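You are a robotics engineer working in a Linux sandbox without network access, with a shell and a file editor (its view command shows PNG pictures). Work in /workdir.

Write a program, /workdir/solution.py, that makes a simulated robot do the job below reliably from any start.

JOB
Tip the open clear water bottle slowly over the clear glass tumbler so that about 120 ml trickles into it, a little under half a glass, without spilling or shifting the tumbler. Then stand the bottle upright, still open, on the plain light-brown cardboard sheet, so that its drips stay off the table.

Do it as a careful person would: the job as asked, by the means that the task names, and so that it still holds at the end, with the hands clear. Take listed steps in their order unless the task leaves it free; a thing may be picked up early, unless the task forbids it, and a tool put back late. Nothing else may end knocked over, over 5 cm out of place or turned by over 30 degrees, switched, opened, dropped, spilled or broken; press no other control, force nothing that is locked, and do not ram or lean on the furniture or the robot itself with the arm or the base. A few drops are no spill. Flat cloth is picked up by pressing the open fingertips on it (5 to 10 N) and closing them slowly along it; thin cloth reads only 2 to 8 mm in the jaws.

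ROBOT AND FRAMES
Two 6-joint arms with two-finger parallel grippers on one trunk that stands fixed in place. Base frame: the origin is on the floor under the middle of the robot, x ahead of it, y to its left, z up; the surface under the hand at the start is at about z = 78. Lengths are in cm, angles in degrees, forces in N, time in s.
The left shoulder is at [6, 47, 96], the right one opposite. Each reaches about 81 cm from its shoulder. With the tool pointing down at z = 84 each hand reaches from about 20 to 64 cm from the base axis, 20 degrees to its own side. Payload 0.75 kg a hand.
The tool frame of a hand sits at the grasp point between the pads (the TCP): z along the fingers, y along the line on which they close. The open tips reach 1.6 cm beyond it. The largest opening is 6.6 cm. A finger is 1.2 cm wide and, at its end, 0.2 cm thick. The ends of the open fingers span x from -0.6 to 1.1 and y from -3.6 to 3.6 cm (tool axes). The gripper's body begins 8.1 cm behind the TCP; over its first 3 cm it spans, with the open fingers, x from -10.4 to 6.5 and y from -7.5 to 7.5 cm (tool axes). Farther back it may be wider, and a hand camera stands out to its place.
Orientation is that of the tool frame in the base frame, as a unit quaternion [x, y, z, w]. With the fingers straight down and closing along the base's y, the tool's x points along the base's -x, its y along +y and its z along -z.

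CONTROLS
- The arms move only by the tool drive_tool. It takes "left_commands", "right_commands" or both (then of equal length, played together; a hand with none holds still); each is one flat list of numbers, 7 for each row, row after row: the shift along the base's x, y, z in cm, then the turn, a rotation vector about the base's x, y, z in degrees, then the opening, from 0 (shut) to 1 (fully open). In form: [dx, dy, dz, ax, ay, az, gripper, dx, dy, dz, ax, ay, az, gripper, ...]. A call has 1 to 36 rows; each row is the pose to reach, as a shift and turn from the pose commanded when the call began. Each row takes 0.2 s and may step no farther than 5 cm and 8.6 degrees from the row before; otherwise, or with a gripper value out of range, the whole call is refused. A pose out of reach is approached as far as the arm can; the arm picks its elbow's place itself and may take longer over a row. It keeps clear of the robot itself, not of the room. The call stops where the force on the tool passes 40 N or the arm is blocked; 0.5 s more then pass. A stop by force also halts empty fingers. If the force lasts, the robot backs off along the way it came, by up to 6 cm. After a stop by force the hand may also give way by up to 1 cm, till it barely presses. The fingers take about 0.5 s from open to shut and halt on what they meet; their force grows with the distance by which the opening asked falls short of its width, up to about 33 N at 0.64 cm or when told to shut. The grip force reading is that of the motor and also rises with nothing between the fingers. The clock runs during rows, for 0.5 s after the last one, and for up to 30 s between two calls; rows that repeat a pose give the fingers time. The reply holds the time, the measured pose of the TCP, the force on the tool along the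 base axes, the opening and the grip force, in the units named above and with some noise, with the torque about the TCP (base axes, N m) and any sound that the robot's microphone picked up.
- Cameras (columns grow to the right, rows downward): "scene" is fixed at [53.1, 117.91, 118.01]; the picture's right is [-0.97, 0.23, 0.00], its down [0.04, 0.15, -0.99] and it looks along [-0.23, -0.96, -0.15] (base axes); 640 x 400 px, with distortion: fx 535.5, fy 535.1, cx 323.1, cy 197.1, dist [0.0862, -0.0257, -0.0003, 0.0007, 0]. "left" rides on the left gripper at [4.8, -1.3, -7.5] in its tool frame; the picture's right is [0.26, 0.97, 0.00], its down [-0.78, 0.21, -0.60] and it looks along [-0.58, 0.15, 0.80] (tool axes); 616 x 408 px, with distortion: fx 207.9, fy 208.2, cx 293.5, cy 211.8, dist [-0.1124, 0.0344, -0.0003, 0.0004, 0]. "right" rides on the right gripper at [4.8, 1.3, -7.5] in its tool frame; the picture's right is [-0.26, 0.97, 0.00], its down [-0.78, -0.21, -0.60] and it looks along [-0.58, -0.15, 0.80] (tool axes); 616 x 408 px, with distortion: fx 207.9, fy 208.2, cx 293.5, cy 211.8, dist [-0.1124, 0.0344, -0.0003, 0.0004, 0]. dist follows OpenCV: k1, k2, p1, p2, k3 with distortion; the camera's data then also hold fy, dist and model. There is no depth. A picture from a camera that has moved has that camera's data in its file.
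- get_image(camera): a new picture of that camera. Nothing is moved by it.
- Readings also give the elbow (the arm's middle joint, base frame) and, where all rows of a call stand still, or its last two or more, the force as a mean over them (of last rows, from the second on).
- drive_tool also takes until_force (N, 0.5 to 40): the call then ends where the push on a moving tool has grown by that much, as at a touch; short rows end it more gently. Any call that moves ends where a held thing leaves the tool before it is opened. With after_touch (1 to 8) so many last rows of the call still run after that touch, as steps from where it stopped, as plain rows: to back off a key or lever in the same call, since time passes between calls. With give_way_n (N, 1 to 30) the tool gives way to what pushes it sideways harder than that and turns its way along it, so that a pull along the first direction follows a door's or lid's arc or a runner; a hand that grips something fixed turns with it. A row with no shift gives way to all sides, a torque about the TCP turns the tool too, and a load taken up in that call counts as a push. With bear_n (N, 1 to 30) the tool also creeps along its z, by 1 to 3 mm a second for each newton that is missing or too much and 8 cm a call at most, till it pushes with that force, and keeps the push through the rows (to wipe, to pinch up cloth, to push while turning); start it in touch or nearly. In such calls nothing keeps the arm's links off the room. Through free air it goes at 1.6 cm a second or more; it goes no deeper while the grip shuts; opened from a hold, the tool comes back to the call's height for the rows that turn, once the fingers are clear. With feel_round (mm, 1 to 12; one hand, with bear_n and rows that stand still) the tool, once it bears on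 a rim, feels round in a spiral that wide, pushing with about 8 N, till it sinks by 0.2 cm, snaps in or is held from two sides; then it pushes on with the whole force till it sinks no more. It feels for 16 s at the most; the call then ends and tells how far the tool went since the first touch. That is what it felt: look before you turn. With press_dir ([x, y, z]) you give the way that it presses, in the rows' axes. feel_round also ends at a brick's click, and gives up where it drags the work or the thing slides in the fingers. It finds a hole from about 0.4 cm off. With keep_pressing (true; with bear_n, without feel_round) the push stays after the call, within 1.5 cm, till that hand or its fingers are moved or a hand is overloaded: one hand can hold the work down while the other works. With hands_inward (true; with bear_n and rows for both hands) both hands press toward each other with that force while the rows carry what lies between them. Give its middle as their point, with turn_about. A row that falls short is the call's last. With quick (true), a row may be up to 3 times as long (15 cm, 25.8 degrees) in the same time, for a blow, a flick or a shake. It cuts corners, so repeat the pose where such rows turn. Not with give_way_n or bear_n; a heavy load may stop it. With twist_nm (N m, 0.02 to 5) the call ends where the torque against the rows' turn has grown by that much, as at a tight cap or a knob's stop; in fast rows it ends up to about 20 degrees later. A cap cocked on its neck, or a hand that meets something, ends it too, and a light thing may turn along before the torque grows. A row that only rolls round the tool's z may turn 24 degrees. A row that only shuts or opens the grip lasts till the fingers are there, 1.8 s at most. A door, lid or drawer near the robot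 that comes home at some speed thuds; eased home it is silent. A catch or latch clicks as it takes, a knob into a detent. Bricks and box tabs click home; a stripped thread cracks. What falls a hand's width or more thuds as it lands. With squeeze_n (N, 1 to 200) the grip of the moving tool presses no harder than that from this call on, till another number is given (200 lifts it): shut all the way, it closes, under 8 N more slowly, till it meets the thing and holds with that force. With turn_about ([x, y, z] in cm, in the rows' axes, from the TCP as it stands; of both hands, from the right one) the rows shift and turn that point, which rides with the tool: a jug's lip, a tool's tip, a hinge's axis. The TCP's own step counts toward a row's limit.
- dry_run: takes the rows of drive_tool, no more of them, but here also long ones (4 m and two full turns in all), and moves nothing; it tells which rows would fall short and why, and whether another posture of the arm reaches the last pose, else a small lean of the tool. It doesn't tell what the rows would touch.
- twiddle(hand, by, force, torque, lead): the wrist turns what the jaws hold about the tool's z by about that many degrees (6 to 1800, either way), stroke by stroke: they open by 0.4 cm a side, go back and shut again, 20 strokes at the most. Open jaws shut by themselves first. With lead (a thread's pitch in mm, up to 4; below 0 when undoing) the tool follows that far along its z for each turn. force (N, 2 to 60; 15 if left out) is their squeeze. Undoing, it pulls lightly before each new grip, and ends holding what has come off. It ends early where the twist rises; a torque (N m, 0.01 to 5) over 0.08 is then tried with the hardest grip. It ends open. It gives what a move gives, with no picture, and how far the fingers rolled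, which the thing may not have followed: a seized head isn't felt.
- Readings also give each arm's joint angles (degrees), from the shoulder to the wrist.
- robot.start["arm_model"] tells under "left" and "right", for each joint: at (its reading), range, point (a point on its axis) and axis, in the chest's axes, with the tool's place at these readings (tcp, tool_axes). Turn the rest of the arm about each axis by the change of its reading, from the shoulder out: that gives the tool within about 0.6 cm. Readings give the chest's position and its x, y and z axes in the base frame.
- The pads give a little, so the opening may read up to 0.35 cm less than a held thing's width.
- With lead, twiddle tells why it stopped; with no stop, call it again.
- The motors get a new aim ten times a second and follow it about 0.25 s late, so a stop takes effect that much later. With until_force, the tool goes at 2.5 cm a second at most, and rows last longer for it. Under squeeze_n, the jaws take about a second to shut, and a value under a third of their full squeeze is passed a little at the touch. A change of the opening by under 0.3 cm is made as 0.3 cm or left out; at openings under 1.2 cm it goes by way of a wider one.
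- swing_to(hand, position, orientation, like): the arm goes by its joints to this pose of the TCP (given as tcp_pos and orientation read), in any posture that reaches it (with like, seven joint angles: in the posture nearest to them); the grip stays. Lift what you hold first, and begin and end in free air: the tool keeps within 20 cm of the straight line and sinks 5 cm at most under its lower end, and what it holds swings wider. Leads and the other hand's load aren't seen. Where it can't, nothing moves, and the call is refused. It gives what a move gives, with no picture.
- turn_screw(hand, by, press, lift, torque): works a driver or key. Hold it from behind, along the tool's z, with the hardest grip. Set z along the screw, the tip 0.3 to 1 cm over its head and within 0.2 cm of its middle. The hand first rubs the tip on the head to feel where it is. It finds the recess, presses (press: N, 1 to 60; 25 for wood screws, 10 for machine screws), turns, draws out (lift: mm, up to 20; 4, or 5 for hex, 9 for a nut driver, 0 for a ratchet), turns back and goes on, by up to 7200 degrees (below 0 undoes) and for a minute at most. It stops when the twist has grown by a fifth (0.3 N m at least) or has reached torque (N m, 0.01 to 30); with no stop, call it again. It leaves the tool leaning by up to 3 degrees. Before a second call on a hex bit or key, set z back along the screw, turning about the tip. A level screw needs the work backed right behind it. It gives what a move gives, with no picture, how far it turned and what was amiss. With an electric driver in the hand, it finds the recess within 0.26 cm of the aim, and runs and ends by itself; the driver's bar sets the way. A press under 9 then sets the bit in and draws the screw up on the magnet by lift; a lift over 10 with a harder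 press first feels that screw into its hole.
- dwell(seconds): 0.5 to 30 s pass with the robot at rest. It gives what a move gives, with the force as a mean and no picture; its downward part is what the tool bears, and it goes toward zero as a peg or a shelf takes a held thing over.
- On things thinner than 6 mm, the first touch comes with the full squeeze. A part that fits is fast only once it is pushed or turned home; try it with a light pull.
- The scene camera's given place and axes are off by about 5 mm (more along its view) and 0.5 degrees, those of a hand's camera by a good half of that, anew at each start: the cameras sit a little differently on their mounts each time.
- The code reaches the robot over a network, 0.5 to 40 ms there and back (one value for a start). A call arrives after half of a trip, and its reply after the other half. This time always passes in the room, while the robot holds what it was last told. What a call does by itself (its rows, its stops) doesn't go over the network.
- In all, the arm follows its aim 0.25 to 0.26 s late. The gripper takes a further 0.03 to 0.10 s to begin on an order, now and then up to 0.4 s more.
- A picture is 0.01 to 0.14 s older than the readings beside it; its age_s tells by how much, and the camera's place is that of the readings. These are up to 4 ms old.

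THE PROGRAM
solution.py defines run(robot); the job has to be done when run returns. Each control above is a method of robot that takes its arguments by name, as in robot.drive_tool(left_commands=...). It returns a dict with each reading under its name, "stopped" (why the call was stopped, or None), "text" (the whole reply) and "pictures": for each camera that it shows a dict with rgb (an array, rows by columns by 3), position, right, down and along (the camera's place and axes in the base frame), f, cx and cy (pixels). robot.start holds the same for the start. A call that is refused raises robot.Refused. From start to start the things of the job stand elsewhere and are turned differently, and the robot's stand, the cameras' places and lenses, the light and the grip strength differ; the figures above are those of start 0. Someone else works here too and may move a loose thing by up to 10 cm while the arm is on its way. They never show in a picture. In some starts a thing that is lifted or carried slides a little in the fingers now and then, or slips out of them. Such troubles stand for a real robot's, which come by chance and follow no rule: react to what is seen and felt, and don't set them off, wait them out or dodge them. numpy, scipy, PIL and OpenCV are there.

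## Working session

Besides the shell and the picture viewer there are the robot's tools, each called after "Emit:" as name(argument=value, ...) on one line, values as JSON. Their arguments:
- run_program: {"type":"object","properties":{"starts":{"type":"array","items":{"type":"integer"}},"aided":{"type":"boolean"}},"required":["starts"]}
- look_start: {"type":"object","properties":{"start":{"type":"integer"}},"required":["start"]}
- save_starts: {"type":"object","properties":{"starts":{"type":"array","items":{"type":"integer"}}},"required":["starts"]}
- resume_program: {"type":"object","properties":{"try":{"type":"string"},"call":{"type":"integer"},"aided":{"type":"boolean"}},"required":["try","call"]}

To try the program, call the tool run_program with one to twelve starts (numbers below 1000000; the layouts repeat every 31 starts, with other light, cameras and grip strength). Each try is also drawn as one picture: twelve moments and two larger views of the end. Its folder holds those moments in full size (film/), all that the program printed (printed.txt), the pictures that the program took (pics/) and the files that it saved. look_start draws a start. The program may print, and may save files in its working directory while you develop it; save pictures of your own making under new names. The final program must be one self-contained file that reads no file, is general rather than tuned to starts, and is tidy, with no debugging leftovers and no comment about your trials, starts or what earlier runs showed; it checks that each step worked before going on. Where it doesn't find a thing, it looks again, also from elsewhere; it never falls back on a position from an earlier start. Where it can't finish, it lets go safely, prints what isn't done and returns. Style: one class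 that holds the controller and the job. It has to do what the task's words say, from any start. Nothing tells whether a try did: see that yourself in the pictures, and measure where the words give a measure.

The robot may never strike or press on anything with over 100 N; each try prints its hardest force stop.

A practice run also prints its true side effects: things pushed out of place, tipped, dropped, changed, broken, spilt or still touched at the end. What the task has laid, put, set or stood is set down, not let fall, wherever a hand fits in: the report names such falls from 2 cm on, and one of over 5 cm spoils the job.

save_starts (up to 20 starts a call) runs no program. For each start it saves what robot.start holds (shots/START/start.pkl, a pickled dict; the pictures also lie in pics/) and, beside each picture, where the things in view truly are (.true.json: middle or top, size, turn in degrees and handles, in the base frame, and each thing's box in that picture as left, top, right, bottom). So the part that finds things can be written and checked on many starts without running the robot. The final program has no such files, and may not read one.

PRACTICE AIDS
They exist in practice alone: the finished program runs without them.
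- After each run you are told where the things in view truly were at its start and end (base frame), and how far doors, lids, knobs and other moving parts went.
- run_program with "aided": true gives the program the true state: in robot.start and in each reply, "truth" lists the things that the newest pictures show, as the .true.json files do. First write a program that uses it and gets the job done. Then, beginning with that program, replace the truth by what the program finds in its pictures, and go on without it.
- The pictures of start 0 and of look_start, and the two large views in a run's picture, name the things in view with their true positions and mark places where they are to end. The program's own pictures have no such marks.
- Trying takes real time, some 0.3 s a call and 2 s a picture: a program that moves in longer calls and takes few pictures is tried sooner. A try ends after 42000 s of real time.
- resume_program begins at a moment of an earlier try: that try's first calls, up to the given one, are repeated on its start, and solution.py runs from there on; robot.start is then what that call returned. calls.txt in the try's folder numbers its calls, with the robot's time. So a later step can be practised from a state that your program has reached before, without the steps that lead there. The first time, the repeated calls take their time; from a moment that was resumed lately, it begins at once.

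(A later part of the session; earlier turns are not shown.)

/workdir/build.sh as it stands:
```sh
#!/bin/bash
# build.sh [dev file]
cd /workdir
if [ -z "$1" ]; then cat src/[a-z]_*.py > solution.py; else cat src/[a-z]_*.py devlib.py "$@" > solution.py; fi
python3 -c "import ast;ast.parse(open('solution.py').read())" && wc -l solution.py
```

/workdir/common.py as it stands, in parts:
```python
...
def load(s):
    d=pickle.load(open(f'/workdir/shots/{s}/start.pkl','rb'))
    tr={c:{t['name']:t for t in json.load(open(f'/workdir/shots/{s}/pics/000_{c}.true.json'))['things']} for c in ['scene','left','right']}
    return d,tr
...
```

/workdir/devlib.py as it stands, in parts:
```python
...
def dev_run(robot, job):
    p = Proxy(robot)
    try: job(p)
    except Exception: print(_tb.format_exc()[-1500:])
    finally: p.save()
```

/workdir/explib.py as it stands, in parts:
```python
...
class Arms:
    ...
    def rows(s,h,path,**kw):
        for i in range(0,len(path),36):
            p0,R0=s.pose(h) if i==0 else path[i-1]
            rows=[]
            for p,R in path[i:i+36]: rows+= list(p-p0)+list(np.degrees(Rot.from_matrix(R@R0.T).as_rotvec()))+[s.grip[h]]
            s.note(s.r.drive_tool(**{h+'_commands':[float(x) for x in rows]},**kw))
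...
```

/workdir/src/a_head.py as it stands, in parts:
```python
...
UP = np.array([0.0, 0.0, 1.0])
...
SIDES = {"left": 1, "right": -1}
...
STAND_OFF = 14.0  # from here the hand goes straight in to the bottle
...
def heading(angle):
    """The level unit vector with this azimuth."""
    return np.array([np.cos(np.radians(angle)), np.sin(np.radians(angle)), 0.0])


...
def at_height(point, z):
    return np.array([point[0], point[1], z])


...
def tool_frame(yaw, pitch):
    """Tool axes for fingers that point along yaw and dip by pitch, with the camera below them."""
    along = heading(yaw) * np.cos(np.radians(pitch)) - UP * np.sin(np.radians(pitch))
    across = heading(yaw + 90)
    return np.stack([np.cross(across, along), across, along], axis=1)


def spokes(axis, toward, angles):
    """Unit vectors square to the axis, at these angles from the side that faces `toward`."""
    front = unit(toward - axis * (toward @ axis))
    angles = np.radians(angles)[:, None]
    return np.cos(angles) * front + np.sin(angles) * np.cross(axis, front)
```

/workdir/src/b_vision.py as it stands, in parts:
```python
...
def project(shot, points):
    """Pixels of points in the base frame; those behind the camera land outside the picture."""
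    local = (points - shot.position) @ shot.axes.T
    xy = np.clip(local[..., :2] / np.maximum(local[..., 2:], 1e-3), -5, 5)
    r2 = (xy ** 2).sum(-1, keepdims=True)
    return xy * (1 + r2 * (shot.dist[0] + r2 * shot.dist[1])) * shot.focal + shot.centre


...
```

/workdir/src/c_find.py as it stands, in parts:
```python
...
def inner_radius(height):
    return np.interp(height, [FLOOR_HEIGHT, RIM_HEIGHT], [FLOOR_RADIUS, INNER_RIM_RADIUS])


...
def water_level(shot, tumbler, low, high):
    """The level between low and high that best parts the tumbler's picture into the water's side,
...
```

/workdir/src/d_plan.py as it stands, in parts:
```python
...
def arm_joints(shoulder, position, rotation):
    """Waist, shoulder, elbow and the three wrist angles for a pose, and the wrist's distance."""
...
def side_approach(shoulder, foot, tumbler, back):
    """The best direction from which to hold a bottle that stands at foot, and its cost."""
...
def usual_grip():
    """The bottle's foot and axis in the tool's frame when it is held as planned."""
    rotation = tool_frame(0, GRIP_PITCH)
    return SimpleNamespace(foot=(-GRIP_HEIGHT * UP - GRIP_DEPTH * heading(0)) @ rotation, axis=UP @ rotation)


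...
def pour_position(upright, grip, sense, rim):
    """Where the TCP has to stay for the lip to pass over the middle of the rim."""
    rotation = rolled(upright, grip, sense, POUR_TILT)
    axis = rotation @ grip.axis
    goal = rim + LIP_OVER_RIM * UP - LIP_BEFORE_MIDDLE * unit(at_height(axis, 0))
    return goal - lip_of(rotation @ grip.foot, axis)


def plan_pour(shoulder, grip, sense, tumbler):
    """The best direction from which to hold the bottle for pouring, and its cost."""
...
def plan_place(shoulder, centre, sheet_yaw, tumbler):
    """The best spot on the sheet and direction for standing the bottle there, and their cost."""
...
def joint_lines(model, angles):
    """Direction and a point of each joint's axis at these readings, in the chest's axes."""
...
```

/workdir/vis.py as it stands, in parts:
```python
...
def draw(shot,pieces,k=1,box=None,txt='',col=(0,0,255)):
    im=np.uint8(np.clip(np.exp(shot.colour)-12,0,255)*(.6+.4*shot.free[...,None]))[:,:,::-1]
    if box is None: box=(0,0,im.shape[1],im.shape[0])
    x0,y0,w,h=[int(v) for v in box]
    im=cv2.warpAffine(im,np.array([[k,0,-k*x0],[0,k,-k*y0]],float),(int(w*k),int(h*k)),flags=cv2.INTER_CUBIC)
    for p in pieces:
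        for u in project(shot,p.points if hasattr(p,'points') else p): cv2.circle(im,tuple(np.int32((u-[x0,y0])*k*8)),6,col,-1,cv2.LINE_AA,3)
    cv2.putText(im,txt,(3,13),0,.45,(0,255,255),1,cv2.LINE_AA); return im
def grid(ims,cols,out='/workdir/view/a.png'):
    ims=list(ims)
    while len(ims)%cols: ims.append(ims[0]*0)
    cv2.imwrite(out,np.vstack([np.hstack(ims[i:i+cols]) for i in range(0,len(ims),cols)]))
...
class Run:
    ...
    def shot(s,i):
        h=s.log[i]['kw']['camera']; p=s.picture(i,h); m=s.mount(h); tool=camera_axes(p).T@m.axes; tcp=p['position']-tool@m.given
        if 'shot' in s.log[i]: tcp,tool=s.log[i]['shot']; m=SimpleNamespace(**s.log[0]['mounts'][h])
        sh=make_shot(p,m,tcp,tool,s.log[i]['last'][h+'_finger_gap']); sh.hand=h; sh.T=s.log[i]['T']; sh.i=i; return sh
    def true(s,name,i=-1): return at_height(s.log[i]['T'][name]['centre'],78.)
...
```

View /workdir/view/a.png

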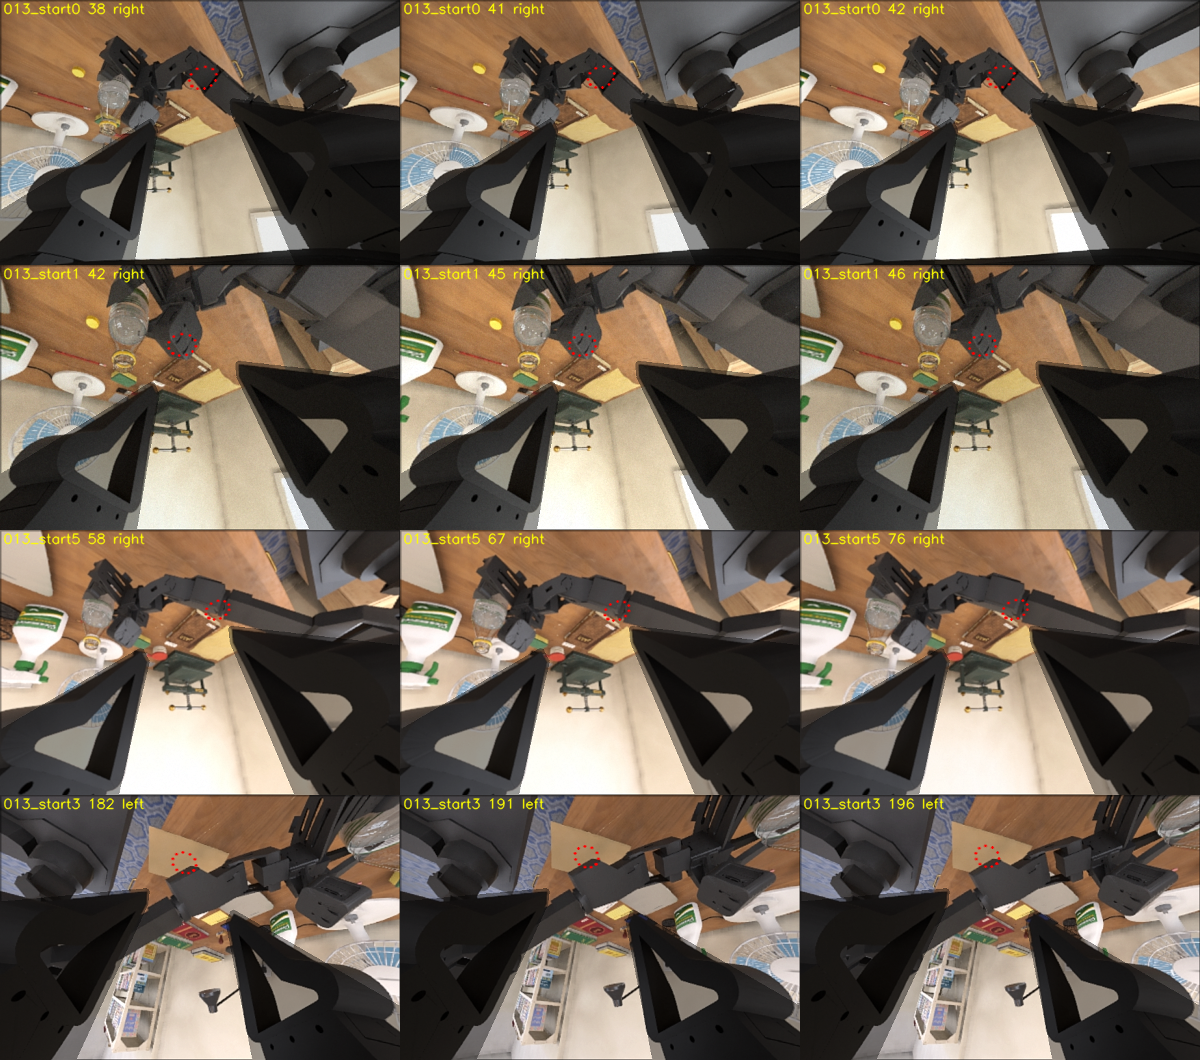

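```bash
cd /workdir && cat > t24.py <<'E'
from vis import *
import sys
r=Run(sys.argv[1]); h=sys.argv[2]
for i in range(int(sys.argv[3]),int(sys.argv[4])):
    d=r.log[i]
    if d['call']!='drive_tool': continue
    c=np.array(d['kw'].get(h+'_commands',[0]*7)).reshape(-1,7)
    print(i,d['time_s'],len(c),c[-1,:3],'pos',np.array(d[h+'_tcp_pos']),'F',np.array(d[h+'_wrist_force']),'J',np.round(d[h+'_joint angles'],1),'STOP' if d['stopped'] else '')
E
python3 t24.py 013_start2 right 28 60; grep -c . runs/013_start3/say.txt; grep "SHORT\|STOP" runs/013_start[345]/say.txt | cut -c1-150 | head -20
```

```text
28 33.3 4 [0.72 1.94 0.  ] pos [53.89  8.9  87.66] F [-15.7 -16.7   6.9] J [ 42.7  60.4   0.   57.6 -60.9 -29.5  53.5] 
30 35.3 4 [0. 0. 0.] pos [53.83  9.03 87.61] F [ -9.  -10.4   6.1] J [ 42.8  60.5   0.   57.3 -61.4 -29.4  54. ] 
32 36.8 4 [-0.08  0.15  2.  ] pos [53.78  9.01 87.61] F [ 1.4 -0.3 -4.8] J [ 42.8  60.1   0.   57.1 -65.3 -28.3  57.7] 
33 37.9 3 [-0.05  0.17  1.98] pos [53.6   9.06 87.63] F [  3.3   2.2 -10.8] J [ 42.9  59.7   0.   57.1 -68.1 -27.7  59.7] 
34 39.0 3 [0.12 0.13 1.95] pos [53.77  9.14 88.1 ] F [  4.2   2.  -15.9] J [ 43.   59.6   0.   56.8 -66.6 -27.7  59.1] 
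35 40.2 3 [-0.04  0.05  1.48] pos [53.77  9.28 88.35] F [ 11.3  12.5 -21.9] J [ 43.   59.6   0.   56.4 -67.8 -27.7  60. ] 
37 41.7 3 [-0.04 -0.03  2.54] pos [53.69  9.25 88.01] F [ 4.3  4.  -0.5] J [ 43.   59.5   0.   55.7 -73.6 -26.7  66.1] STOP
38 42.9 3 [-0.01 -0.01  2.73] pos [53.47  9.06 87.65] F [ 13.5  13.9 -13.7] J [ 43.   59.1   0.   56.2 -77.3 -26.5  69.6] 
39 44.1 3 [0.12 0.11 2.94] pos [53.43  8.99 87.65] F [ 13.4  12.2 -23.3] J [ 43.   58.7   0.   56.2 -80.  -25.9  72.7] 
40 45.2 3 [0.13 0.15 2.94] pos [53.69  9.16 88.23] F [ 17.8  15.2 -30. ] J [ 43.1  58.6   0.   55.3 -81.4 -25.3  74.4] 
41 46.2 3 [-0.02  0.05  2.58] pos [53.74  9.25 88.52] F [ 2.3  2.5 -1.4] J [ 43.1  58.6   0.   54.9 -81.6 -25.2  74.5] STOP
42 47.3 3 [-0.05 -0.    2.41] pos [53.55  9.07 87.96] F [ 10.2  10.9 -12.2] J [ 43.1  58.6   0.   55.6 -81.6 -25.2  74.4] 
43 49.0 3 [0.06 0.1  2.74] pos [53.42  9.15 88.06] F [ 2.2  3.3 -0.6] J [ 43.1  58.6   0.   55.8 -80.8 -25.7  73.3] STOP
44 50.2 3 [0.14 0.05 2.69] pos [53.45  9.03 87.8 ] F [ 18.2  15.7 -14.4] J [ 43.1  58.5   0.   56.1 -81.  -25.5  73.6] 
45 51.4 3 [0.12 0.13 2.84] pos [53.35  9.07 87.81] F [ 14.6  15.3 -21.9] J [ 43.1  58.5   0.   56.1 -81.2 -25.7  73.8] 
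46 52.5 3 [0.18 0.1  2.84] pos [53.66  9.37 88.89] F [ 14.2  13.8 -27.7] J [ 43.1  58.4   0.   54.4 -83.2 -25.7  76.3] 
47 53.5 3 [-0.01 -0.09  2.73] pos [53.68  9.37 89.05] F [-6.8 -5.3  1.5] J [ 43.1  58.4   0.   54.4 -83.2 -25.7  76. ] STOP
48 54.7 3 [-0.02 -0.09  2.61] pos [53.51  9.11 88.2 ] F [ 19.6  17.3 -16.9] J [ 43.1  58.4   0.   55.8 -81.1 -25.6  73.4] 
49 55.8 3 [0.09 0.08 2.6 ] pos [53.51  9.09 88.19] F [ 17.1  15.6 -22.3] J [ 43.1  58.4   0.   55.8 -81.2 -25.6  73.9] 
50 57.0 3 [0.09 0.09 2.61] pos [53.71  9.31 88.98] F [ 19.2  19.  -28.1] J [ 43.1  58.3   0.   54.7 -82.5 -25.6  75.5] 
51 57.6 3 [-0.04 -0.05  2.66] pos [53.7   9.31 88.99] F [-1.6 -1.7 -0.6] J [ 43.1  58.3   0.   54.7 -82.5 -25.6  75.2] STOP
52 58.7 3 [-0.32 -0.34 -0.15] pos [53.31  8.94 88.  ] F [ 7.4  8.8 -5.2] J [ 43.   58.3   0.   58.1 -71.3 -27.   62.9] 
53 59.9 3 [0.1  0.01 0.89] pos [53.25  8.9  87.93] F [-5.8 -3.8 -4.3] J [ 43.   58.3   0.   58.2 -71.9 -27.3  63.3] 
54 61.0 3 [0.16 0.05 0.96] pos [53.36  8.93 88.27] F [-7.1 -6.  -3.9] J [ 42.9  58.3   0.   57.9 -71.5 -27.5  63. ] 
55 61.9 2 [0.06 0.02 0.62] pos [53.51  8.91 88.43] F [  5.7   4.5 -10.4] J [ 42.9  58.3   0.   57.8 -70.7 -27.3  62.2] 
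56 62.8 2 [-0.09  0.04 -0.5 ] pos [53.5   8.96 88.61] F [ 6.3  8.6 -7.8] J [ 42.9  58.3   0.   57.8 -69.9 -27.6  61.2] 
57 63.8 2 [-0.08 -0.01 -0.5 ] pos [53.52  8.96 88.66] F [ 4.9  6.2 -7.7] J [ 42.9  58.3   0.   57.9 -69.5 -27.7  60.6] 
58 64.7 2 [-0.1  -0.01 -0.5 ] pos [53.44  8.94 88.52] F [ 3.4  2.2 -5.1] J [ 42.9  58.2   0.   57.9 -70.3 -27.7  61.4] 
59 65.6 2 [-0.02  0.01 -0.5 ] pos [53.48  8.91 88.45] F [ 8.   7.9 -5.9] J [ 43.   58.2   0.   58.1 -69.4 -27.3  60.6] 
96
runs/013_start3/say.txt:[177 122.8] SHORT {'left': np.float64(2.4)} ['move', 'go_over']
runs/013_start3/say.txt:[181 125.8] SHORT {'left': np.float64(1.6)} ['move', 'watch']
runs/013_start3/say.txt:[190 131.8] SHORT {'left': np.float64(0.8)} ['move', 'watch']
runs/013_start3/say.txt:[195 134.9] SHORT {'left': np.float64(0.8)} ['move', 'watch']
runs/013_start3/say.txt:[209 146.1] SHORT {'left': np.float64(1.7)} ['move', 'watch']
runs/013_start3/say.txt:[228 168.4] STOP ['left'] stopped in row 12 (left hand): the arm was blocked; the commanded pose is now the measured one
runs/013_start3/say.txt:[232 171.3] SHORT {'left': np.float64(23.5)} ['move', 'go_over']
runs/013_start4/say.txt:[226 162.4] SHORT {'left': np.float64(0.9)} ['move', 'set_down']
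runs/013_start5/say.txt:[53 59.2] SHORT {'right': np.float64(3.1)} ['move', 'go_over']
runs/013_start5/say.txt:[57 62.2] SHORT {'right': np.float64(3.0)} ['move', 'watch']
runs/013_start5/say.txt:[62 65.5] SHORT {'right': np.float64(4.6)} ['move', 'go_over']
runs/013_start5/say.txt:[66 68.4] SHORT {'right': np.float64(3.8)} ['move', 'watch']
runs/013_start5/say.txt:[71 71.8] SHORT {'right': np.float64(3.4)} ['move', 'go_over']
runs/013_start5/say.txt:[75 74.7] SHORT {'right': np.float64(3.2)} ['move', 'watch']
runs/013_start5/say.txt:[80 78.2] SHORT {'right': np.float64(6.0)} ['move', 'go_over']
runs/013_start5/say.txt:[84 81.2] SHORT {'right': np.float64(5.6)} ['move', 'watch']
runs/013_start5/say.txt:[89 84.5] SHORT {'right': np.float64(4.5)} ['move', 'go_over']
runs/013_start5/say.txt:[93 87.4] SHORT {'right': np.float64(4.2)} ['move', 'watch']
```

```bash
cd /workdir && cat > t25.py <<'E'
from vis import *
def layout(s):
    T={}
    for f in glob.glob(f'/workdir/shots/{s}/**/*.true.json',recursive=True):
        t=json.load(open(f)); t=t['things'] if isinstance(t,dict) else t
        for th in t: T[th['name']]=th
    return T
SH={'left':np.array([6,47,96.]),'right':np.array([6,-47,96.])}
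if __name__=='__main__':
  for s in range(31):
    T=layout(s)
    try: b,t,p=[at_height(T[n]['centre'],78) for n in ('water bottle','tumbler','packing board')]
    except KeyError as e: print(s,'missing',e); continue
    yaw=[v for k,v in T['packing board'].items() if 'turn' in k or 'yaw' in k][0]
    o=f'{s:2d} b{b[:2].round()} t{t[:2].round()} s{p[:2].round()}'
    for h in SIDES:
        c1,y1=side_approach(SH[h],b,t,STAND_OFF); s1=arm_joints(SH[h],b+9.5*UP,tool_frame(y1,12))[1]
        c2,y2=plan_pour(SH[h],usual_grip(),-SIDES[h],t); up=tool_frame(y2,12); s2=arm_joints(SH[h],pour_position(up,usual_grip(),-SIDES[h],t+9.2*UP),up)[1]
        c3,sp,y3=plan_place(SH[h],p,yaw,t); s3=arm_joints(SH[h],sp+9.5*UP,tool_frame(y3,12))[1]
        o+=f' | {h[0]} {s1:.0f} {s2:.0f} {s3:.0f} c {c1:4.1f} {c2:4.1f} {c3:4.1f}'
    print(o)
E
python3 t25.py; cat dev3.py | head -30; sed -n 28,36p runs/013_start2/calls.txt | cut -c1-150
```

```text
 0 b[46. 10.] t[34. 26.] s[ 36. -24.] | l 39 26 54 c  3.5  0.0  3.0 | r 51 58 26 c  0.5 10.9  1.4
 1 b[50. -1.] t[52. 15.] s[ 43. -24.] | l 48 41 54 c  0.1  0.0  4.7 | r 44 57 29 c  0.0  4.7  0.3
 2 b[53.  9.] t[41. 12.] s[ 37. -28.] | l 47 36 57 c 15.3  0.0  7.8 | r 55 49 24 c  8.3  0.1  2.0
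 3 b[53. -7.] t[36.  8.] s[ 36. -28.] | l 56 34 59 c  5.2  0.0 20.5 | r 43 48 25 c  0.0  0.0  2.7
 4 b[31.  2.] t[53.  9.] s[ 35. -25.] | l 36 46 54 c  0.2  0.0  3.5 | r 38 53 25 c  0.1  1.3  2.1
 5 b[56. -1.] t[43. 28.] s[ 34. -14.] | l 51 28 48 c  0.6  0.0  0.0 | r 49 64 28 c  0.1 118.2  0.3
 6 b[48.  5.] t[33. 15.] s[ 36. -20.] | l 46 28 52 c  3.3  0.0  1.2 | r 48 48 28 c  0.0  0.1  0.8
 7 b[46. -3.] t[32.  9.] s[ 36. -28.] | l 51 32 56 c  3.3  0.0  6.0 | r 40 47 24 c  0.0  0.0  2.2
 8 b[50.  8.] t[58. 22.] s[ 35. -15.] | l 39 43 49 c  0.0  0.0  0.1 | r 51 67 29 c  0.7 218.5  0.3
 9 b[52. -9.] t[60. 14.] s[ 33. -18.] | l 53 48 49 c  1.5  0.0  0.5 | r 40 61 27 c  0.0 75.2  1.1
10 b[ 52. -11.] t[49.  9.] s[ 38. -31.] | l 57 43 58 c  4.4  0.0 13.2 | r 39 50 25 c  0.0  0.3  2.2
11 b[25.  5.] t[26. 20.] s[ 31. -16.] | l 31 27 48 c 11.1  0.0  0.0 | r 38 49 28 c  0.1  0.3  0.9
12 b[39.  7.] t[62.  9.] s[ 43. -17.] | l 37 49 52 c  0.2  0.1  1.3 | r 44 58 32 c  0.0 13.6  0.2
13 b[47. 14.] t[33. 12.] s[ 35. -24.] | l 37 30 54 c  1.5  0.0  3.0 | r 55 49 25 c  6.1  0.0  1.8
14 b[50.  2.] t[33. 11.] s[ 34. -14.] | l 47 31 49 c  2.0  0.0  0.3 | r 47 48 29 c  0.0  0.0  0.3
15 b[42. -3.] t[37. 15.] s[ 34. -24.] | l 46 31 53 c  1.9  0.0  2.4 | r 40 49 25 c  0.1  0.2  1.9
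16 b[55.  6.] t[54. 18.] s[ 39. -25.] | l 51 42 54 c  7.3  0.0  4.6 | r 53 60 27 c  1.5 57.7  0.9
17 b[28.  2.] t[48. 15.] s[ 32. -24.] | l 35 39 53 c  0.3  0.0  2.2 | r 36 55 25 c  0.2  2.4  2.6
18 b[48. -5.] t[52. 11.] s[ 37. -24.] | l 49 44 54 c  0.3  0.0  3.4 | r 40 53 26 c  0.0  1.6  1.4
19 b[45.  8.] t[38. 23.] s[ 32. -11.] | l 43 27 44 c  4.9  0.0  0.0 | r 48 56 30 c  0.0  3.7  0.2
20 b[42.  2.] t[30.  6.] s[ 32. -30.] | l 44 33 56 c  9.3  0.0  6.2 | r 45 44 21 c  0.2  0.0  5.8
21 b[35.  8.] t[50. 12.] s[ 42. -24.] | l 33 41 54 c  0.5  0.0  4.7 | r 43 53 28 c  0.0  1.5  0.5
22 b[50.  4.] t[33.  8.] s[ 34. -21.] | l 46 34 51 c  0.2  0.0  1.5 | r 48 46 26 c  0.0  0.0  1.3
23 b[61. -4.] t[41. 22.] s[ 42. -13.] | l 56 29 48 c  3.9  0.0  0.3 | r 50 57 32 c  0.5  5.5  0.1
24 b[33. 13.] t[50. 10.] s[ 37. -14.] | l 29 43 49 c  2.7  0.0  0.2 | r 46 51 30 c  0.0  0.8  0.2
25 b[49.  0.] t[28. 14.] s[ 34. -11.] | l 48 26 47 c  0.2  0.0  0.1 | r 45 48 31 c  0.0  0.0  0.2
26 b[35. 10.] t[41. 26.] s[ 42. -22.] | l 32 28 53 c  5.6  0.0  3.8 | r 45 61 29 c  0.0 64.9  0.2
27 b[ 46. -12.] t[53.  5.] s[ 33. -33.] | l 52 48 58 c  1.1  0.0 16.7 | r 38 50 20 c  0.2  0.3  6.5
28 b[55. -6.] t[52.  7.] s[ 40. -20.] | l 56 46 52 c 15.4  0.0  2.1 | r 45 51 29 c  0.0  0.5  0.3
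29 b[33. 10.] t[43. 24.] s[ 39. -20.] | l 28 30 51 c  5.1  0.0  1.8 | r 44 60 28 c  0.0 52.7  0.5
30 b[29. -2.] t[47. 17.] s[ 35. -29.] | l 37 36 55 c  0.1  0.0  5.8 | r 35 56 24 c  0.3  3.3  2.8
M={"at": [50.06, 6.46, 0.0, 78.3, 0.1, 95.71, 49.95], "range": [[-175.0, 175.0], [-104.0, 70.0], [0.0, 0.0], [2.0, 178.0], [-175.0, 175.0], [-105.0, 126.0], [-175.0, 175.0]], "point": [[6.0, -47.0, -4.81], [6.0, -47.0, 0.0], [6.0, -47.0, 0.0], [11.97, -39.88, 29.14], [24.75, -24.61, 30.96], [31.15, -16.97, 31.88], [31.08, -17.02, 21.4]], "axis": [[0.0, 0.0, 1.0], [-0.7667, 0.642, 0.0], [0.0, 0.0, 0.0], [-0.7667, 0.642, 0.0], [0.6393, 0.7635, 0.0913], [-0.7668, 0.6419, 0.0017], [-0.0066, -0.0052, -1.0]], "slides": [False, False, False, False, False, False, False], "tcp": [31.02, -17.07, 11.9], "tool_axes": [[-1.0, -0.0012, 0.0058], [-0.0013, 1.0, -0.0052], [-0.0058, -0.0052, -1.0]]}
def job(r):
    def go(rows,tag,**k):
        d=r.drive_tool(right_commands=np.c_[np.array(rows,float),np.zeros((len(rows),7-len(rows[0])))].ravel().tolist(),**k)
        q=np.array(d['right_joint angles']); ax,pt=joint_lines(M,q); p=np.array(d['right_tcp_pos']); F=np.array(d['right_wrist_force'])
        tau=(ax*(np.cross((p-pt-[0,0,96])/100,F)+d['right_moment'])).sum(1)
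        return p,q,tau,np.linalg.norm(F),d['stopped']
        print(tag,'z',p[2],'q',q[[1,3,4,5,6]],'F%3.0f'%np.linalg.norm(F),tau[[0,1,3,4,5,6]].round(1),(d['stopped'] or '')[:16])
    def lin(v,n): return go(np.arange(1,n+1)[:,None]/n*np.array(v),'')
    home=np.array([48.0,10.2,89.9]); out=np.r_[heading(55)[:2],0]
    for s,n,o in [(.8,2,0),(1.5,2,0),(1.5,4,0),(3,3,0),(3,12,0),(.8,1,0),(4,1,0),(.5,1,0),(2,2,.3),(2,2,-.3),(.8,2,0),(3,3,0),(6,12,0),(1.2,2,0)]:
        p,q0,*_=lin([0,0,0],1)
        for _ in range(8):
            if np.linalg.norm(p-home)<.4: break
            p,q0,*_=lin(np.clip(home-p,-1.5,1.),2)
        row=[]
        for _ in range(12):
            p,q,tau,F,st=lin(s*(UP+o*out),n); row.append('%.0f/%.1f%s'%(tau[1],q0[1]-q[1],'!' if st else ''))
            if p[2]>92 or st: break
        print(s,n,o,' '.join(row))
def run(robot): dev_run(robot,job)
28 33.3 s drive_tool
29 33.3 s get_image
30 35.3 s drive_tool
31 35.3 s get_image
32 36.8 s drive_tool
33 37.9 s drive_tool
34 39.0 s drive_tool
35 40.2 s drive_tool
36 40.2 s get_image
```

```bash
cd /workdir && cat runs/012_start15/printed.txt | cut -c1-200 | head -20; cat > dev3.py <<'E'
def job(r):
    import pickle
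    M={"at": [50.06, 6.46, 0.0, 78.3, 0.1, 95.71, 49.95], "point": [[6.0, -47.0, -4.81], [6.0, -47.0, 0.0], [6.0, -47.0, 0.0], [11.97, -39.88, 29.14], [24.75, -24.61, 30.96], [31.15, -16.97, 31.88], [31.08, -17.02, 21.4]], "axis": [[0.0, 0.0, 1.0], [-0.7667, 0.642, 0.0], [0.0, 0.0, 0.0], [-0.7667, 0.642, 0.0], [0.6393, 0.7635, 0.0913], [-0.7668, 0.6419, 0.0017], [-0.0066, -0.0052, -1.0]]}
    def show(d):
        q=np.array(d['right_joint angles']); ax,pt=joint_lines(M,q); p=np.array(d['right_tcp_pos']); F=np.array(d['right_wrist_force'])
        tau=(ax*(np.cross((p-pt-[0,0,96])/100,F)+d['right_moment'])).sum(1)
        show.p=p; show.d=d
        return 'z%.1f q%.1f,%.1f t%.0f,%.0f F%.0f%s'%(p[2],q[1],q[3],tau[1],tau[3],np.linalg.norm(F),(d['stopped'] or '')[11:17])
    def go(rows,**k): return show(r.drive_tool(right_commands=np.c_[np.array(rows,float),np.zeros((len(rows),7-len(rows[0])))].ravel().tolist(),**k))
    def lin(v,n,**k): return go(np.arange(1,n+1)[:,None]/n*np.array(v),**k)
    out=heading(43); lin([0,0,0],1); home=show.p.copy(); quat=show.d['right_orientation']
    def back():
        for _ in range(14):
            if np.linalg.norm(show.p-home)<.5: break
            lin(np.clip(home-show.p,-1.,1.),2)
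    def swing(v):
        try: return show(r.swing_to(hand='right',position=(show.p+v).tolist(),orientation=quat,like=show.d['right_joint angles']))
        except r.Refused as e: return str(e)[:100]
    for tag,f in [('7/14',lambda:lin(7*UP,14)),('7/4',lambda:lin(7*UP,4)),('7/2',lambda:lin(7*UP,2)),('swing',lambda:swing(6*UP)),
                  ('out',lambda:lin(7*UP+3*out,7)),('in',lambda:lin(7*UP-5*out,7)),('give',lambda:lin(7*UP,7,give_way_n=30))]:
        o=[]
        for _ in range(3):
            o.append(f())
            if show.p[2]>90.5: break
        print(tag,' | '.join(o)); back()
def run(robot): dev_run(robot,job)
E
./build.sh dev3.py
```

```text
0.8 2 0 4/0.0 7/0.0 9/0.1 10/0.8 10/1.5 9/2.4 9/3.1 10/3.5
1.5 2 0 7/0.0 10/0.3 9/1.9 9/3.1
1.5 4 0 4/0.0 10/0.0 10/1.5 10/3.0 9/4.0
3 3 0 9/0.0 9/2.9 9/5.4
3 12 0 9/0.0 9/2.9 8/5.3
0.8 1 0 3/0.0 5/-0.1 8/0.0 10/0.2 10/1.0 10/1.8 9/2.1 9/3.0
4 1 0 13/-0.1 0/-0.1!
0.5 1 0 17/0.0 19/0.0 20/0.0 1/0.1!
2 2 0.3 10/0.1 8/0.3 8/0.5 8/0.7 8/0.9 9/1.3 9/1.4 9/1.6 8/1.8
2 2 -0.3 11/0.0 11/3.0 12/5.8
0.8 2 0 2/-0.1 4/-0.1 6/0.0 7/0.0 8/0.2 8/1.0 8/1.7 8/2.2 9/2.9
3 3 0 7/0.0 15/0.3 1/0.4!
6 12 0 -2/0.0 4/0.0 9/0.0 12/0.1 11/1.3 10/2.3 11/3.4
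1.2 2 0 2/0.0 5/0.0 9/0.0 8/0.8 15/1.0 14/1.0 1/1.1!
1416 solution.py
```

Emit:
resume_program(try="013_start2", call=31, aided=true)

```text
start 2: the program ran to its end; ended at 122 s after 78 calls; force stops 6, the hardest at 52 N; side effects: water is still touched; picture: runs/014_start2/film.png
truly, at the start (base frame, cm): water bottle middle [52.8, 8.9, 88.6], turned -109.0 degrees; tumbler middle [41.2, 11.5, 82.6], turned 71.0 degrees; packing board middle [37.1, -28.0, 78.1], turned -130.0 degrees; kitchen scale tare button middle [54.4, -27.5, 79.9], slid to -0.0 (shut 0.0, open 0.2); dust cloth middle [65.7, 62.3, 78.1], its own corners [[50.0, 76.9, 78.1], [50.9, 48.7, 78.3], [79.6, 48.6, 78.1], [78.8, 76.9, 78.1]], 100% lying open
truly, at the end (base frame, cm): water bottle middle [53.4, 8.5, 89.4], turned -119.0 degrees; tumbler middle [41.2, 11.5, 82.6], turned 71.0 degrees; packing board middle [37.1, -28.0, 78.1], turned -130.0 degrees; lid middle [63.0, 0.0, 78.6], turned -90.0 degrees; book middle [63.0, 36.2, 79.5], turned -90.0 degrees; poetry book cover middle [63.0, 36.6, 81.1], turned to -0.0 degrees (shut 0.0, open 180.0); pencil middle [81.5, 1.0, 78.4], turned -81.0 degrees; sponge middle [82.5, 18.5, 79.6]; kitchen scale middle [63.0, -22.0, 78.9], turned -90.0 degrees; spray bottle trigger middle [81.7, -11.6, 100.5], turned to -0.0 degrees (shut 0.0, open 20.0); spray bottle middle [83.0, -15.0, 91.5], turned -70.0 degrees; paste tub lid middle [86.5, 32.0, 82.6], turned -90.0 degrees; paste tub middle [86.5, 32.0, 80.4], turned -90.0 degrees; desk fan speed dial middle [94.5, 5.0, 82.7], turned to 0.0 degrees (shut 0.0, open 120.0); left table drawer middle [44.8, 44.5, 65.7], slid to 0.0 (shut 0.0, open 33.0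)
truly, parts that move: kitchen scale tare button slides from 0 (shut) to 2 (open) mm: -0 at the start, -0 to -0 on the way, -0 at the end; spray bottle trigger turns from 0 (shut) to 20 (open) degrees: -0 at the start, -0 to -0 on the way, -0 at the end; middle table drawer slides from 0 (shut) to 330 (open) mm: 0 at the start, 0 to 0 on the way, 0 at the end; poetry book cover turns from 0 (shut) to 180 (open) degrees: -0 at the start, -0 to -0 on the way, -0 at the end; desk fan speed dial turns from 0 (shut) to 120 (open) degrees: 0 at the start, 0 to 0 on the way, 0 at the end; left table drawer slides from 0 (shut) to 330 (open) mm: 0 at the start, 0 to 0 on the way, 0 at the end; desk fan vanes turns from 0 (shut) to 180 (open) degrees: -0 at the start, -0 to -0 on the way, -0 at the end
7/14 z87.7 q58.9,57.1 t16,7 F31 | z87.7 q58.9,56.5 t1,-1 F8row 5  | z87.7 q57.5,55.8 t16,7 F30
7/4 z87.8 q57.9,54.9 t16,8 F29 | z88.3 q57.9,53.0 t-0,-1 F7row 3  | z88.0 q57.8,50.5 t17,7 F33
7/2 z88.0 q58.6,49.5 t14,6 F24 | z90.0 q58.5,44.6 t-1,-1 F6row 2  | z92.0 q58.4,38.9 t10,5 F15
swing z87.8 q58.5,57.9 t12,2 F39 | z87.7 q57.5,60.0 t10,2 F35 | z87.8 q56.6,61.9 t10,2 F36
out z87.5 q64.7,47.5 t-2,1 F26 | z93.1 q71.1,23.2 t-4,-2 F20
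in z87.2 q54.0,64.9 t-2,2 F20row 5  | z91.6 q40.7,80.8 t8,1 F25
give z87.8 q59.2,49.8 t17,7 F31 | z88.5 q59.1,48.0 t0,-1 F8row 4  | z89.1 q59.1,44.2 t13,6 F24
```

```bash
cd /workdir && python3 - <<'E'
s=open('dev3.py').read()
a=s.index("    for tag,f in")
s=s[:a]+'''    def reset():
        for _ in range(14):
            if np.linalg.norm(show.p-home-2*UP)<1.2: break
            lin(np.clip(home+2*UP-show.p,-2.,2.),3)
        back(); lin(-.7*UP,2)
    for up0,step,up,n in [(0,1.5,0,3),(2,1.5,0.,3),(1,2.,.6,3),(2,3,1.,8),(0,6,2,12)]:
        o=[lin(up0*UP,2)]
        for _ in range(7):
            if (home-show.p)@out>5.5: break
            o.append(lin(up*UP-step*out,n)+' in%.1f'%((home-show.p)@out))
        for _ in range(4):
            if show.p[2]>90.5: break
            o.append('L '+lin(2.5*UP,3))
        print(up0,step,up,n,'tilt',r.truth['water bottle'].get('tilt'),' | '.join(o)); reset()
def run(robot): dev_run(robot,job)
'''
open('dev3.py','w').write(s)
E
./build.sh dev3.py; python3 t24.py 013_start2 right 66 76
```

```text
1423 solution.py
66 73.6 4 [0. 0. 0.] pos [53.52  9.07 87.68] F [ 1.7  0.7 -1.3] J [ 43.   59.5   0.   57.3 -68.2 -27.6  59.6] 
67 74.8 3 [-0.36 -0.93  0.3 ] pos [53.01  7.76 85.  ] F [ 15.4  17.1 -11.1] J [ 42.4  59.5   0.   61.7 -64.8 -28.7  55.2] 
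68 76.3 5 [0.16 0.37 3.01] pos [53.12  8.01 87.12] F [-0.7 -0.4 -7.8] J [ 42.5  57.7   0.   61.5 -66.4 -28.6  57.1] 
69 77.2 2 [0.05 0.12 0.88] pos [53.28  8.08 87.99] F [ 3.9  1.4 -7. ] J [ 42.5  57.2   0.   61.5 -65.2 -28.7  56. ] 
70 78.4 3 [-0.47 -0.88  0.31] pos [52.94  7.54 88.95] F [17.2 17.  -9.8] J [ 42.3  54.9   0.   64.5 -63.2 -29.4  53.6] 
71 79.3 2 [-0.11 -0.34 -0.64] pos [52.81  7.14 88.77] F [ 15.9  14.7 -10.3] J [ 42.   54.5   0.   65.8 -62.5 -30.3  52.8] 
72 80.4 3 [-0.52 -1.34 -0.  ] pos [52.32  5.91 88.65] F [15.9 15.5 -8.3] J [ 41.4  52.1   0.   70.5 -60.6 -31.2  50.2] 
73 81.8 4 [-1.34 -3.49  1.19] pos [50.89  2.6  90.18] F [14.9 13.6 -8.1] J [ 39.6  44.9   0.   81.9 -57.5 -34.9  45. ] 
74 83.1 4 [-0.55 -1.93  0.3 ] pos [50.29  0.6  90.64] F [15.1 12.5 -7.2] J [ 38.2  41.8   0.   87.5 -55.9 -37.4  41.8] 
75 85.4 9 [ 0.    0.   22.18] pos [ 51.18   1.07 112.35] F [-0.6 -0.1 -7.6] J [  38.1   26.5    0.    69.2 -107.7  -31.4  103. ] 
```

Emit:
resume_program(try="013_start2", call=31)

```text
start 2: the program ran to its end; ended at 45 s after 9 calls; force stops 0; side effects: water is still touched; picture: runs/015_start2/film.png
truly, at the start (base frame, cm): water bottle middle [52.8, 8.9, 88.6], turned -109.0 degrees; tumbler middle [41.2, 11.5, 82.6], turned 71.0 degrees; packing board middle [37.1, -28.0, 78.1], turned -130.0 degrees; kitchen scale tare button middle [54.4, -27.5, 79.9], slid to -0.0 (shut 0.0, open 0.2); dust cloth middle [65.7, 62.3, 78.1], its own corners [[50.0, 76.9, 78.1], [50.9, 48.7, 78.3], [79.6, 48.6, 78.1], [78.8, 76.9, 78.1]], 100% lying open
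truly, at the end (base frame, cm): water bottle middle [48.8, 5.0, 92.0], turned -120.0 degrees; tumbler middle [41.2, 11.5, 82.6], turned 71.0 degrees; packing board middle [37.1, -28.0, 78.1], turned -130.0 degrees; lid middle [63.0, 0.0, 78.6], turned -90.0 degrees; middle table drawer middle [44.8, -7.5, 65.7], slid to 0.0 (shut 0.0, open 33.0); kitchen scale middle [63.0, -22.0, 78.9], turned -90.0 degrees; pencil middle [81.5, 1.0, 78.4], turned -81.0 degrees; poetry book cover middle [63.0, 36.6, 81.1], turned to -0.0 degrees (shut 0.0, open 180.0); book middle [63.0, 36.2, 79.5], turned -90.0 degrees; sponge middle [82.5, 18.5, 79.6]; spray bottle trigger middle [81.7, -11.6, 100.5], turned to -0.0 degrees (shut 0.0, open 20.0); spray bottle middle [83.0, -15.0, 91.5], turned -70.0 degrees
truly, parts that move: kitchen scale tare button slides from 0 (shut) to 2 (open) mm: -0 at the start, -0 to -0 on the way, -0 at the end; middle table drawer slides from 0 (shut) to 330 (open) mm: 0 at the start, 0 to 0 on the way, 0 at the end; poetry book cover turns from 0 (shut) to 180 (open) degrees: -0 at the start, -0 to -0 on the way, -0 at the end; spray bottle trigger turns from 0 (shut) to 20 (open) degrees: -0 at the start, -0 to -0 on the way, -0 at the end; left table drawer slides from 0 (shut) to 330 (open) mm: 0 at the start, 0 to 0 on the way, 0 at the end; desk fan speed dial turns from 0 (shut) to 120 (open) degrees: 0 at the start, 0 to 0 on the way, 0 at the end
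Traceback (most recent call last):
  File "solution.py", line 1388, in dev_run
    try: job(p)
         ~~~^^^
  File "solution.py", line 1422, in job
    print(up0,step,up,n,'tilt',r.truth['water bottle'].get('tilt'),' | '.join(o)); reset()
                               ~~~~~~~^^^^^^^^^^^^^^^^
KeyError: 'water bottle'
```

```bash
cd /workdir && sed -i "s/'tilt',r.truth\['water bottle'\].get('tilt'),/'tilt',(r.get_image(camera='right'),r.truth['water bottle'].get('tilt'))[1],/" dev3.py && ./build.sh dev3.py
```

```text
1423 solution.py
```

Emit:
resume_program(try="013_start2", call=31, aided=true)

```text
start 2: the program ran to its end; ended at 103 s after 66 calls; force stops 0; side effects: water is still touched; picture: runs/016_start2/film.png
truly, at the start (base frame, cm): water bottle middle [52.8, 8.9, 88.6], turned -109.0 degrees; tumbler middle [41.2, 11.5, 82.6], turned 71.0 degrees; packing board middle [37.1, -28.0, 78.1], turned -130.0 degrees; kitchen scale tare button middle [54.4, -27.5, 79.9], slid to -0.0 (shut 0.0, open 0.2); dust cloth middle [65.7, 62.3, 78.1], its own corners [[50.0, 76.9, 78.1], [50.9, 48.7, 78.3], [79.6, 48.6, 78.1], [78.8, 76.9, 78.1]], 100% lying open
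truly, at the end (base frame, cm): water bottle middle [53.1, 9.2, 88.7], turned -120.0 degrees; tumbler middle [41.2, 11.5, 82.6], turned 71.0 degrees; packing board middle [37.1, -28.0, 78.1], turned -130.0 degrees; lid middle [63.0, 0.0, 78.6], turned -90.0 degrees; middle table drawer middle [44.8, -7.5, 65.7], slid to 0.0 (shut 0.0, open 33.0); book middle [63.0, 36.2, 79.5], turned -90.0 degrees; poetry book cover middle [63.0, 36.6, 81.1], turned to -0.0 degrees (shut 0.0, open 180.0); pencil middle [81.5, 1.0, 78.4], turned -81.0 degrees; sponge middle [82.5, 18.5, 79.6]; kitchen scale middle [63.0, -22.0, 78.9], turned -90.0 degrees; spray bottle trigger middle [81.7, -11.6, 100.5], turned to -0.0 degrees (shut 0.0, open 20.0); spray bottle middle [83.0, -15.0, 91.5], turned -70.0 degrees; paste tub lid middle [86.5, 32.0, 82.6], turned -90.0 degrees; paste tub middle [86.5, 32.0, 80.4], turned -90.0 degrees; desk fan speed dial middle [94.5, 5.0, 82.7], turned to 0.0 degrees (shut 0.0, open 120.0); left table drawer middle [44.8, 44.5, 65.7], slid to 0.0 (shut 0.0, open 33.0)
truly, parts that move: kitchen scale tare button slides from 0 (shut) to 2 (open) mm: -0 at the start, -0 to -0 on the way, -0 at the end; middle table drawer slides from 0 (shut) to 330 (open) mm: 0 at the start, 0 to 0 on the way, 0 at the end; poetry book cover turns from 0 (shut) to 180 (open) degrees: -0 at the start, -0 to -0 on the way, -0 at the end; spray bottle trigger turns from 0 (shut) to 20 (open) degrees: -0 at the start, -0 to -0 on the way, -0 at the end; left table drawer slides from 0 (shut) to 330 (open) mm: 0 at the start, 0 to 0 on the way, 0 at the end; desk fan speed dial turns from 0 (shut) to 120 (open) degrees: 0 at the start, 0 to 0 on the way, 0 at the end
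0 1.5 0 3 tilt 2 z87.6 q60.6,57.2 t-3,-0 F14 | z87.7 q58.2,62.7 t-1,-4 F23 in1.2 | z87.6 q55.3,68.8 t-1,-4 F23 in2.6 | z87.6 q52.8,74.1 t-2,-5 F22 in4.1 | z87.6 q50.4,79.4 t-1,-4 F21 in5.5 | L z87.6 q48.9,80.6 t5,-0 F22 | L z89.1 q46.8,80.7 t8,2 F22 | L z91.0 q44.3,80.7 t9,5 F14
2 1.5 0.0 3 tilt 2 z87.6 q60.6,56.2 t5,2 F15 | z87.6 q57.5,62.4 t4,-1 F26 in1.2 | z87.6 q54.5,68.6 t4,-1 F25 in2.7 | z87.6 q51.7,74.5 t6,-0 F25 in4.3 | z87.7 q49.1,80.0 t5,-1 F24 in5.8 | L z89.0 q47.1,80.3 t8,2 F22 | L z90.9 q44.7,80.2 t10,5 F16
1 2.0 0.6 3 tilt 1 z87.7 q60.4,57.4 t-0,-1 F3 | z87.7 q56.2,65.7 t2,-2 F24 in2.0 | z87.6 q52.3,73.6 t4,-1 F24 in4.0 | z87.6 q48.7,80.5 t6,-0 F25 in6.1 | L z89.0 q46.6,81.1 t9,2 F22 | L z91.3 q43.9,81.1 t9,4 F18
2 3 1.0 8 tilt 1 z87.6 q60.3,56.8 t6,2 F16 | z87.6 q53.8,69.4 t7,0 F29 in2.9 | z88.4 q47.7,80.0 t8,1 F27 in5.9 | L z90.8 q44.9,80.4 t9,3 F19
0 6 2 12 tilt 1 z87.7 q60.2,57.1 t-3,1 F21 | z87.6 q48.8,80.1 t7,-0 F26 in5.9 | L z89.3 q46.6,80.3 t9,4 F18 | L z91.6 q43.9,80.2 t10,5 F15
```

```bash
cd /workdir
for s in 3 4; do grep "   tilt" runs/013_start$s/say.txt | tail -34 | awk '{printf "%s %s L%s e%s r%s | ", $4,$5,$9,$15,$20}' | tr -d '[]' ; echo; grep "   tilt" runs/013_start$s/say.txt | tail -1;  done
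cat > t21.py <<'E'
from vis import *
import sys
ims=[]
for name in sys.argv[1:]:
    r=Run(name); ids=[i for i,c in r.pics if 'trickle' in r.log[i].get('where',[])]
    sc=[d['scene'] for d in r.log if 'scene' in d][-1]; t=SimpleNamespace(foot=sc[0],axis=sc[1])
    for i in (ids[0],ids[-22],ids[-10],ids[-2],ids[-1]):
        sh=r.shot(i); c=project(sh,t.foot+8*UP); L=water_level(sh,t,1.2,8)[0]
        im=draw(sh,[t.foot+L*t.axis+inner_radius(L)*spokes(t.axis,sh.position-t.foot,[-100,-80,80,100])],1.6,(c[0]-70,c[1]-100,140,220))[::-1,::-1].copy()
        cv2.putText(im,f'{i} {L:.2f}',(3,13),0,.45,(0,255,255),1,cv2.LINE_AA); ims.append(im)
    print(name,sh.position-t.foot)
grid(ims,5)
E
python3 t21.py 013_start3 013_start4
```

```text
74.9 (75) L1.20 e6.45 r0.0 | 75.4 (75) L1.20 e6.45 r0.0 | 75.9 (76) L1.20 e5.9 r0.0 | 76.4 (76) L1.20 e6.45 r0.0 | 77.0 (77) L1.20 e7.4 r0.0 | 77.5 (77) L1.20 e7.4 r0.0 | 78.3 (78) L1.20 e5. r0.0 | 78.2 (78) L1.20 e1.7 r0.0 | 78.3 (78) L1.20 e1.55 r0.0 | 78.7 (78) L1.20 e5.25 r0.0 | 79.3 (79) L1.40 e6.95 r1.7 | 79.4 (79) L1.20 e6.9 r0.8 | 80.0 (80) L1.65 e6.9 r3.9 | 80.6 (80) L1.75 e6.9 r6.0 | 80.9 (81) L1.95 e2. r7.2 | 80.9 (81) L2.30 e2.3 r11.0 | 80.9 (81) L2.15 e2.25 rrate | 81.3 (81) L2.25 e2.3 r5.4 | 81.5 (81) L2.40 e2.45 r3.8 | 81.7 (81) L2.65 e2.6 r4.3 | 82.1 (82) L2.80 e3.05 r7.5 | 82.4 (82) L2.85 e3.4 r7.2 | 82.5 (82) L2.90 e3. r5.4 | 82.6 (82) L3.05 e3.35 r4.1 | 82.9 (83) L3.05 e3.3 r3.2 | 83.5 (83) L3.20 e3.2 r3.9 | 83.8 (83) L3.40 e3.45 r5.3 | 84.3 (84) L3.65 e3.7 r7.1 | 84.4 (84) L3.75 e3.75 r8.5 | 84.4 (84) L3.80 e4. r7.0 | 84.4 (84) L4.05 e3.9 r6.5 | 84.4 (84) L4.15 e4.15 r6.0 | 84.4 (84) L4.30 e4.3 r6.8 | 84.4 (84) L4.35 e7.3 r6.3 | 
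[161 102.0]   tilt 84.4 (84) wet 0.235 level 4.35 True free [4.45 0.31] edge [7.3  0.08] vol 115 rate 6.3 lip [ 1.03 -0.91  4.45] off [ 0.1   0.45 -0.37]
74.7 (74) L1.20 e7.55 r0.0 | 75.2 (74) L1.20 e7.9 r0.0 | 75.8 (74) L1.20 e7.5 r0.0 | 76.5 (75) L1.20 e7.85 r0.0 | 76.9 (76) L1.20 e8. r0.0 | 77.4 (76) L1.20 e8. r0.0 | 78.1 (77) L1.20 e7.5 r0.0 | 78.8 (78) L1.20 e7.85 r0.0 | 79.3 (78) L1.20 e1.7 r0.0 | 79.8 (78) L1.20 e1.7 r0.0 | 80.2 (79) L1.50 e7.75 r2.4 | 80.7 (80) L1.20 e7.85 r1.2 | 81.2 (80) L1.35 e1.75 r1.2 | 81.4 (80) L1.55 e1.9 r2.3 | 82.0 (81) L1.60 e2. r2.3 | 82.4 (81) L1.75 e2.35 r5.4 | 82.4 (81) L2.20 e2.35 r7.6 | 82.7 (81) L2.20 e2.55 r7.3 | 82.7 (81) L2.35 e2.65 r7.3 | 82.7 (81) L2.35 e2.7 r5.2 | 83.0 (82) L2.55 e2.75 r3.4 | 83.0 (82) L2.60 e3.15 r4.3 | 83.5 (82) L2.70 e3.15 r4.0 | 84.2 (83) L2.90 e3.05 r5.2 | 84.2 (83) L2.95 e3.15 r4.6 | 84.7 (83) L3.35 e3.6 r7.5 | 84.7 (83) L3.45 e3.5 r8.6 | 84.7 (84) L3.60 e3.75 r8.4 | 84.7 (84) L3.65 e3.75 r7.3 | 85.1 (84) L3.65 e3.9 r3.3 | 85.7 (84) L3.80 e4. r3.1 | 86.0 (85) L4.00 e4.05 r3.9 | 86.2 (85) L4.25 e4.45 r6.4 | 86.2 (85) L4.25 e4.05 r7.2 | 
[175 114.3]   tilt 86.2 (85) wet 0.204 level 4.25 True free [4.25 0.49] edge [4.05 0.07] vol 111 rate 7.2 lip [0.6  0.77 2.43] off [-0.32  0.53  0.13]
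013_start3 [-19.6    4.76  15.73]
013_start4 [-16.4   -9.79  14.96]
```

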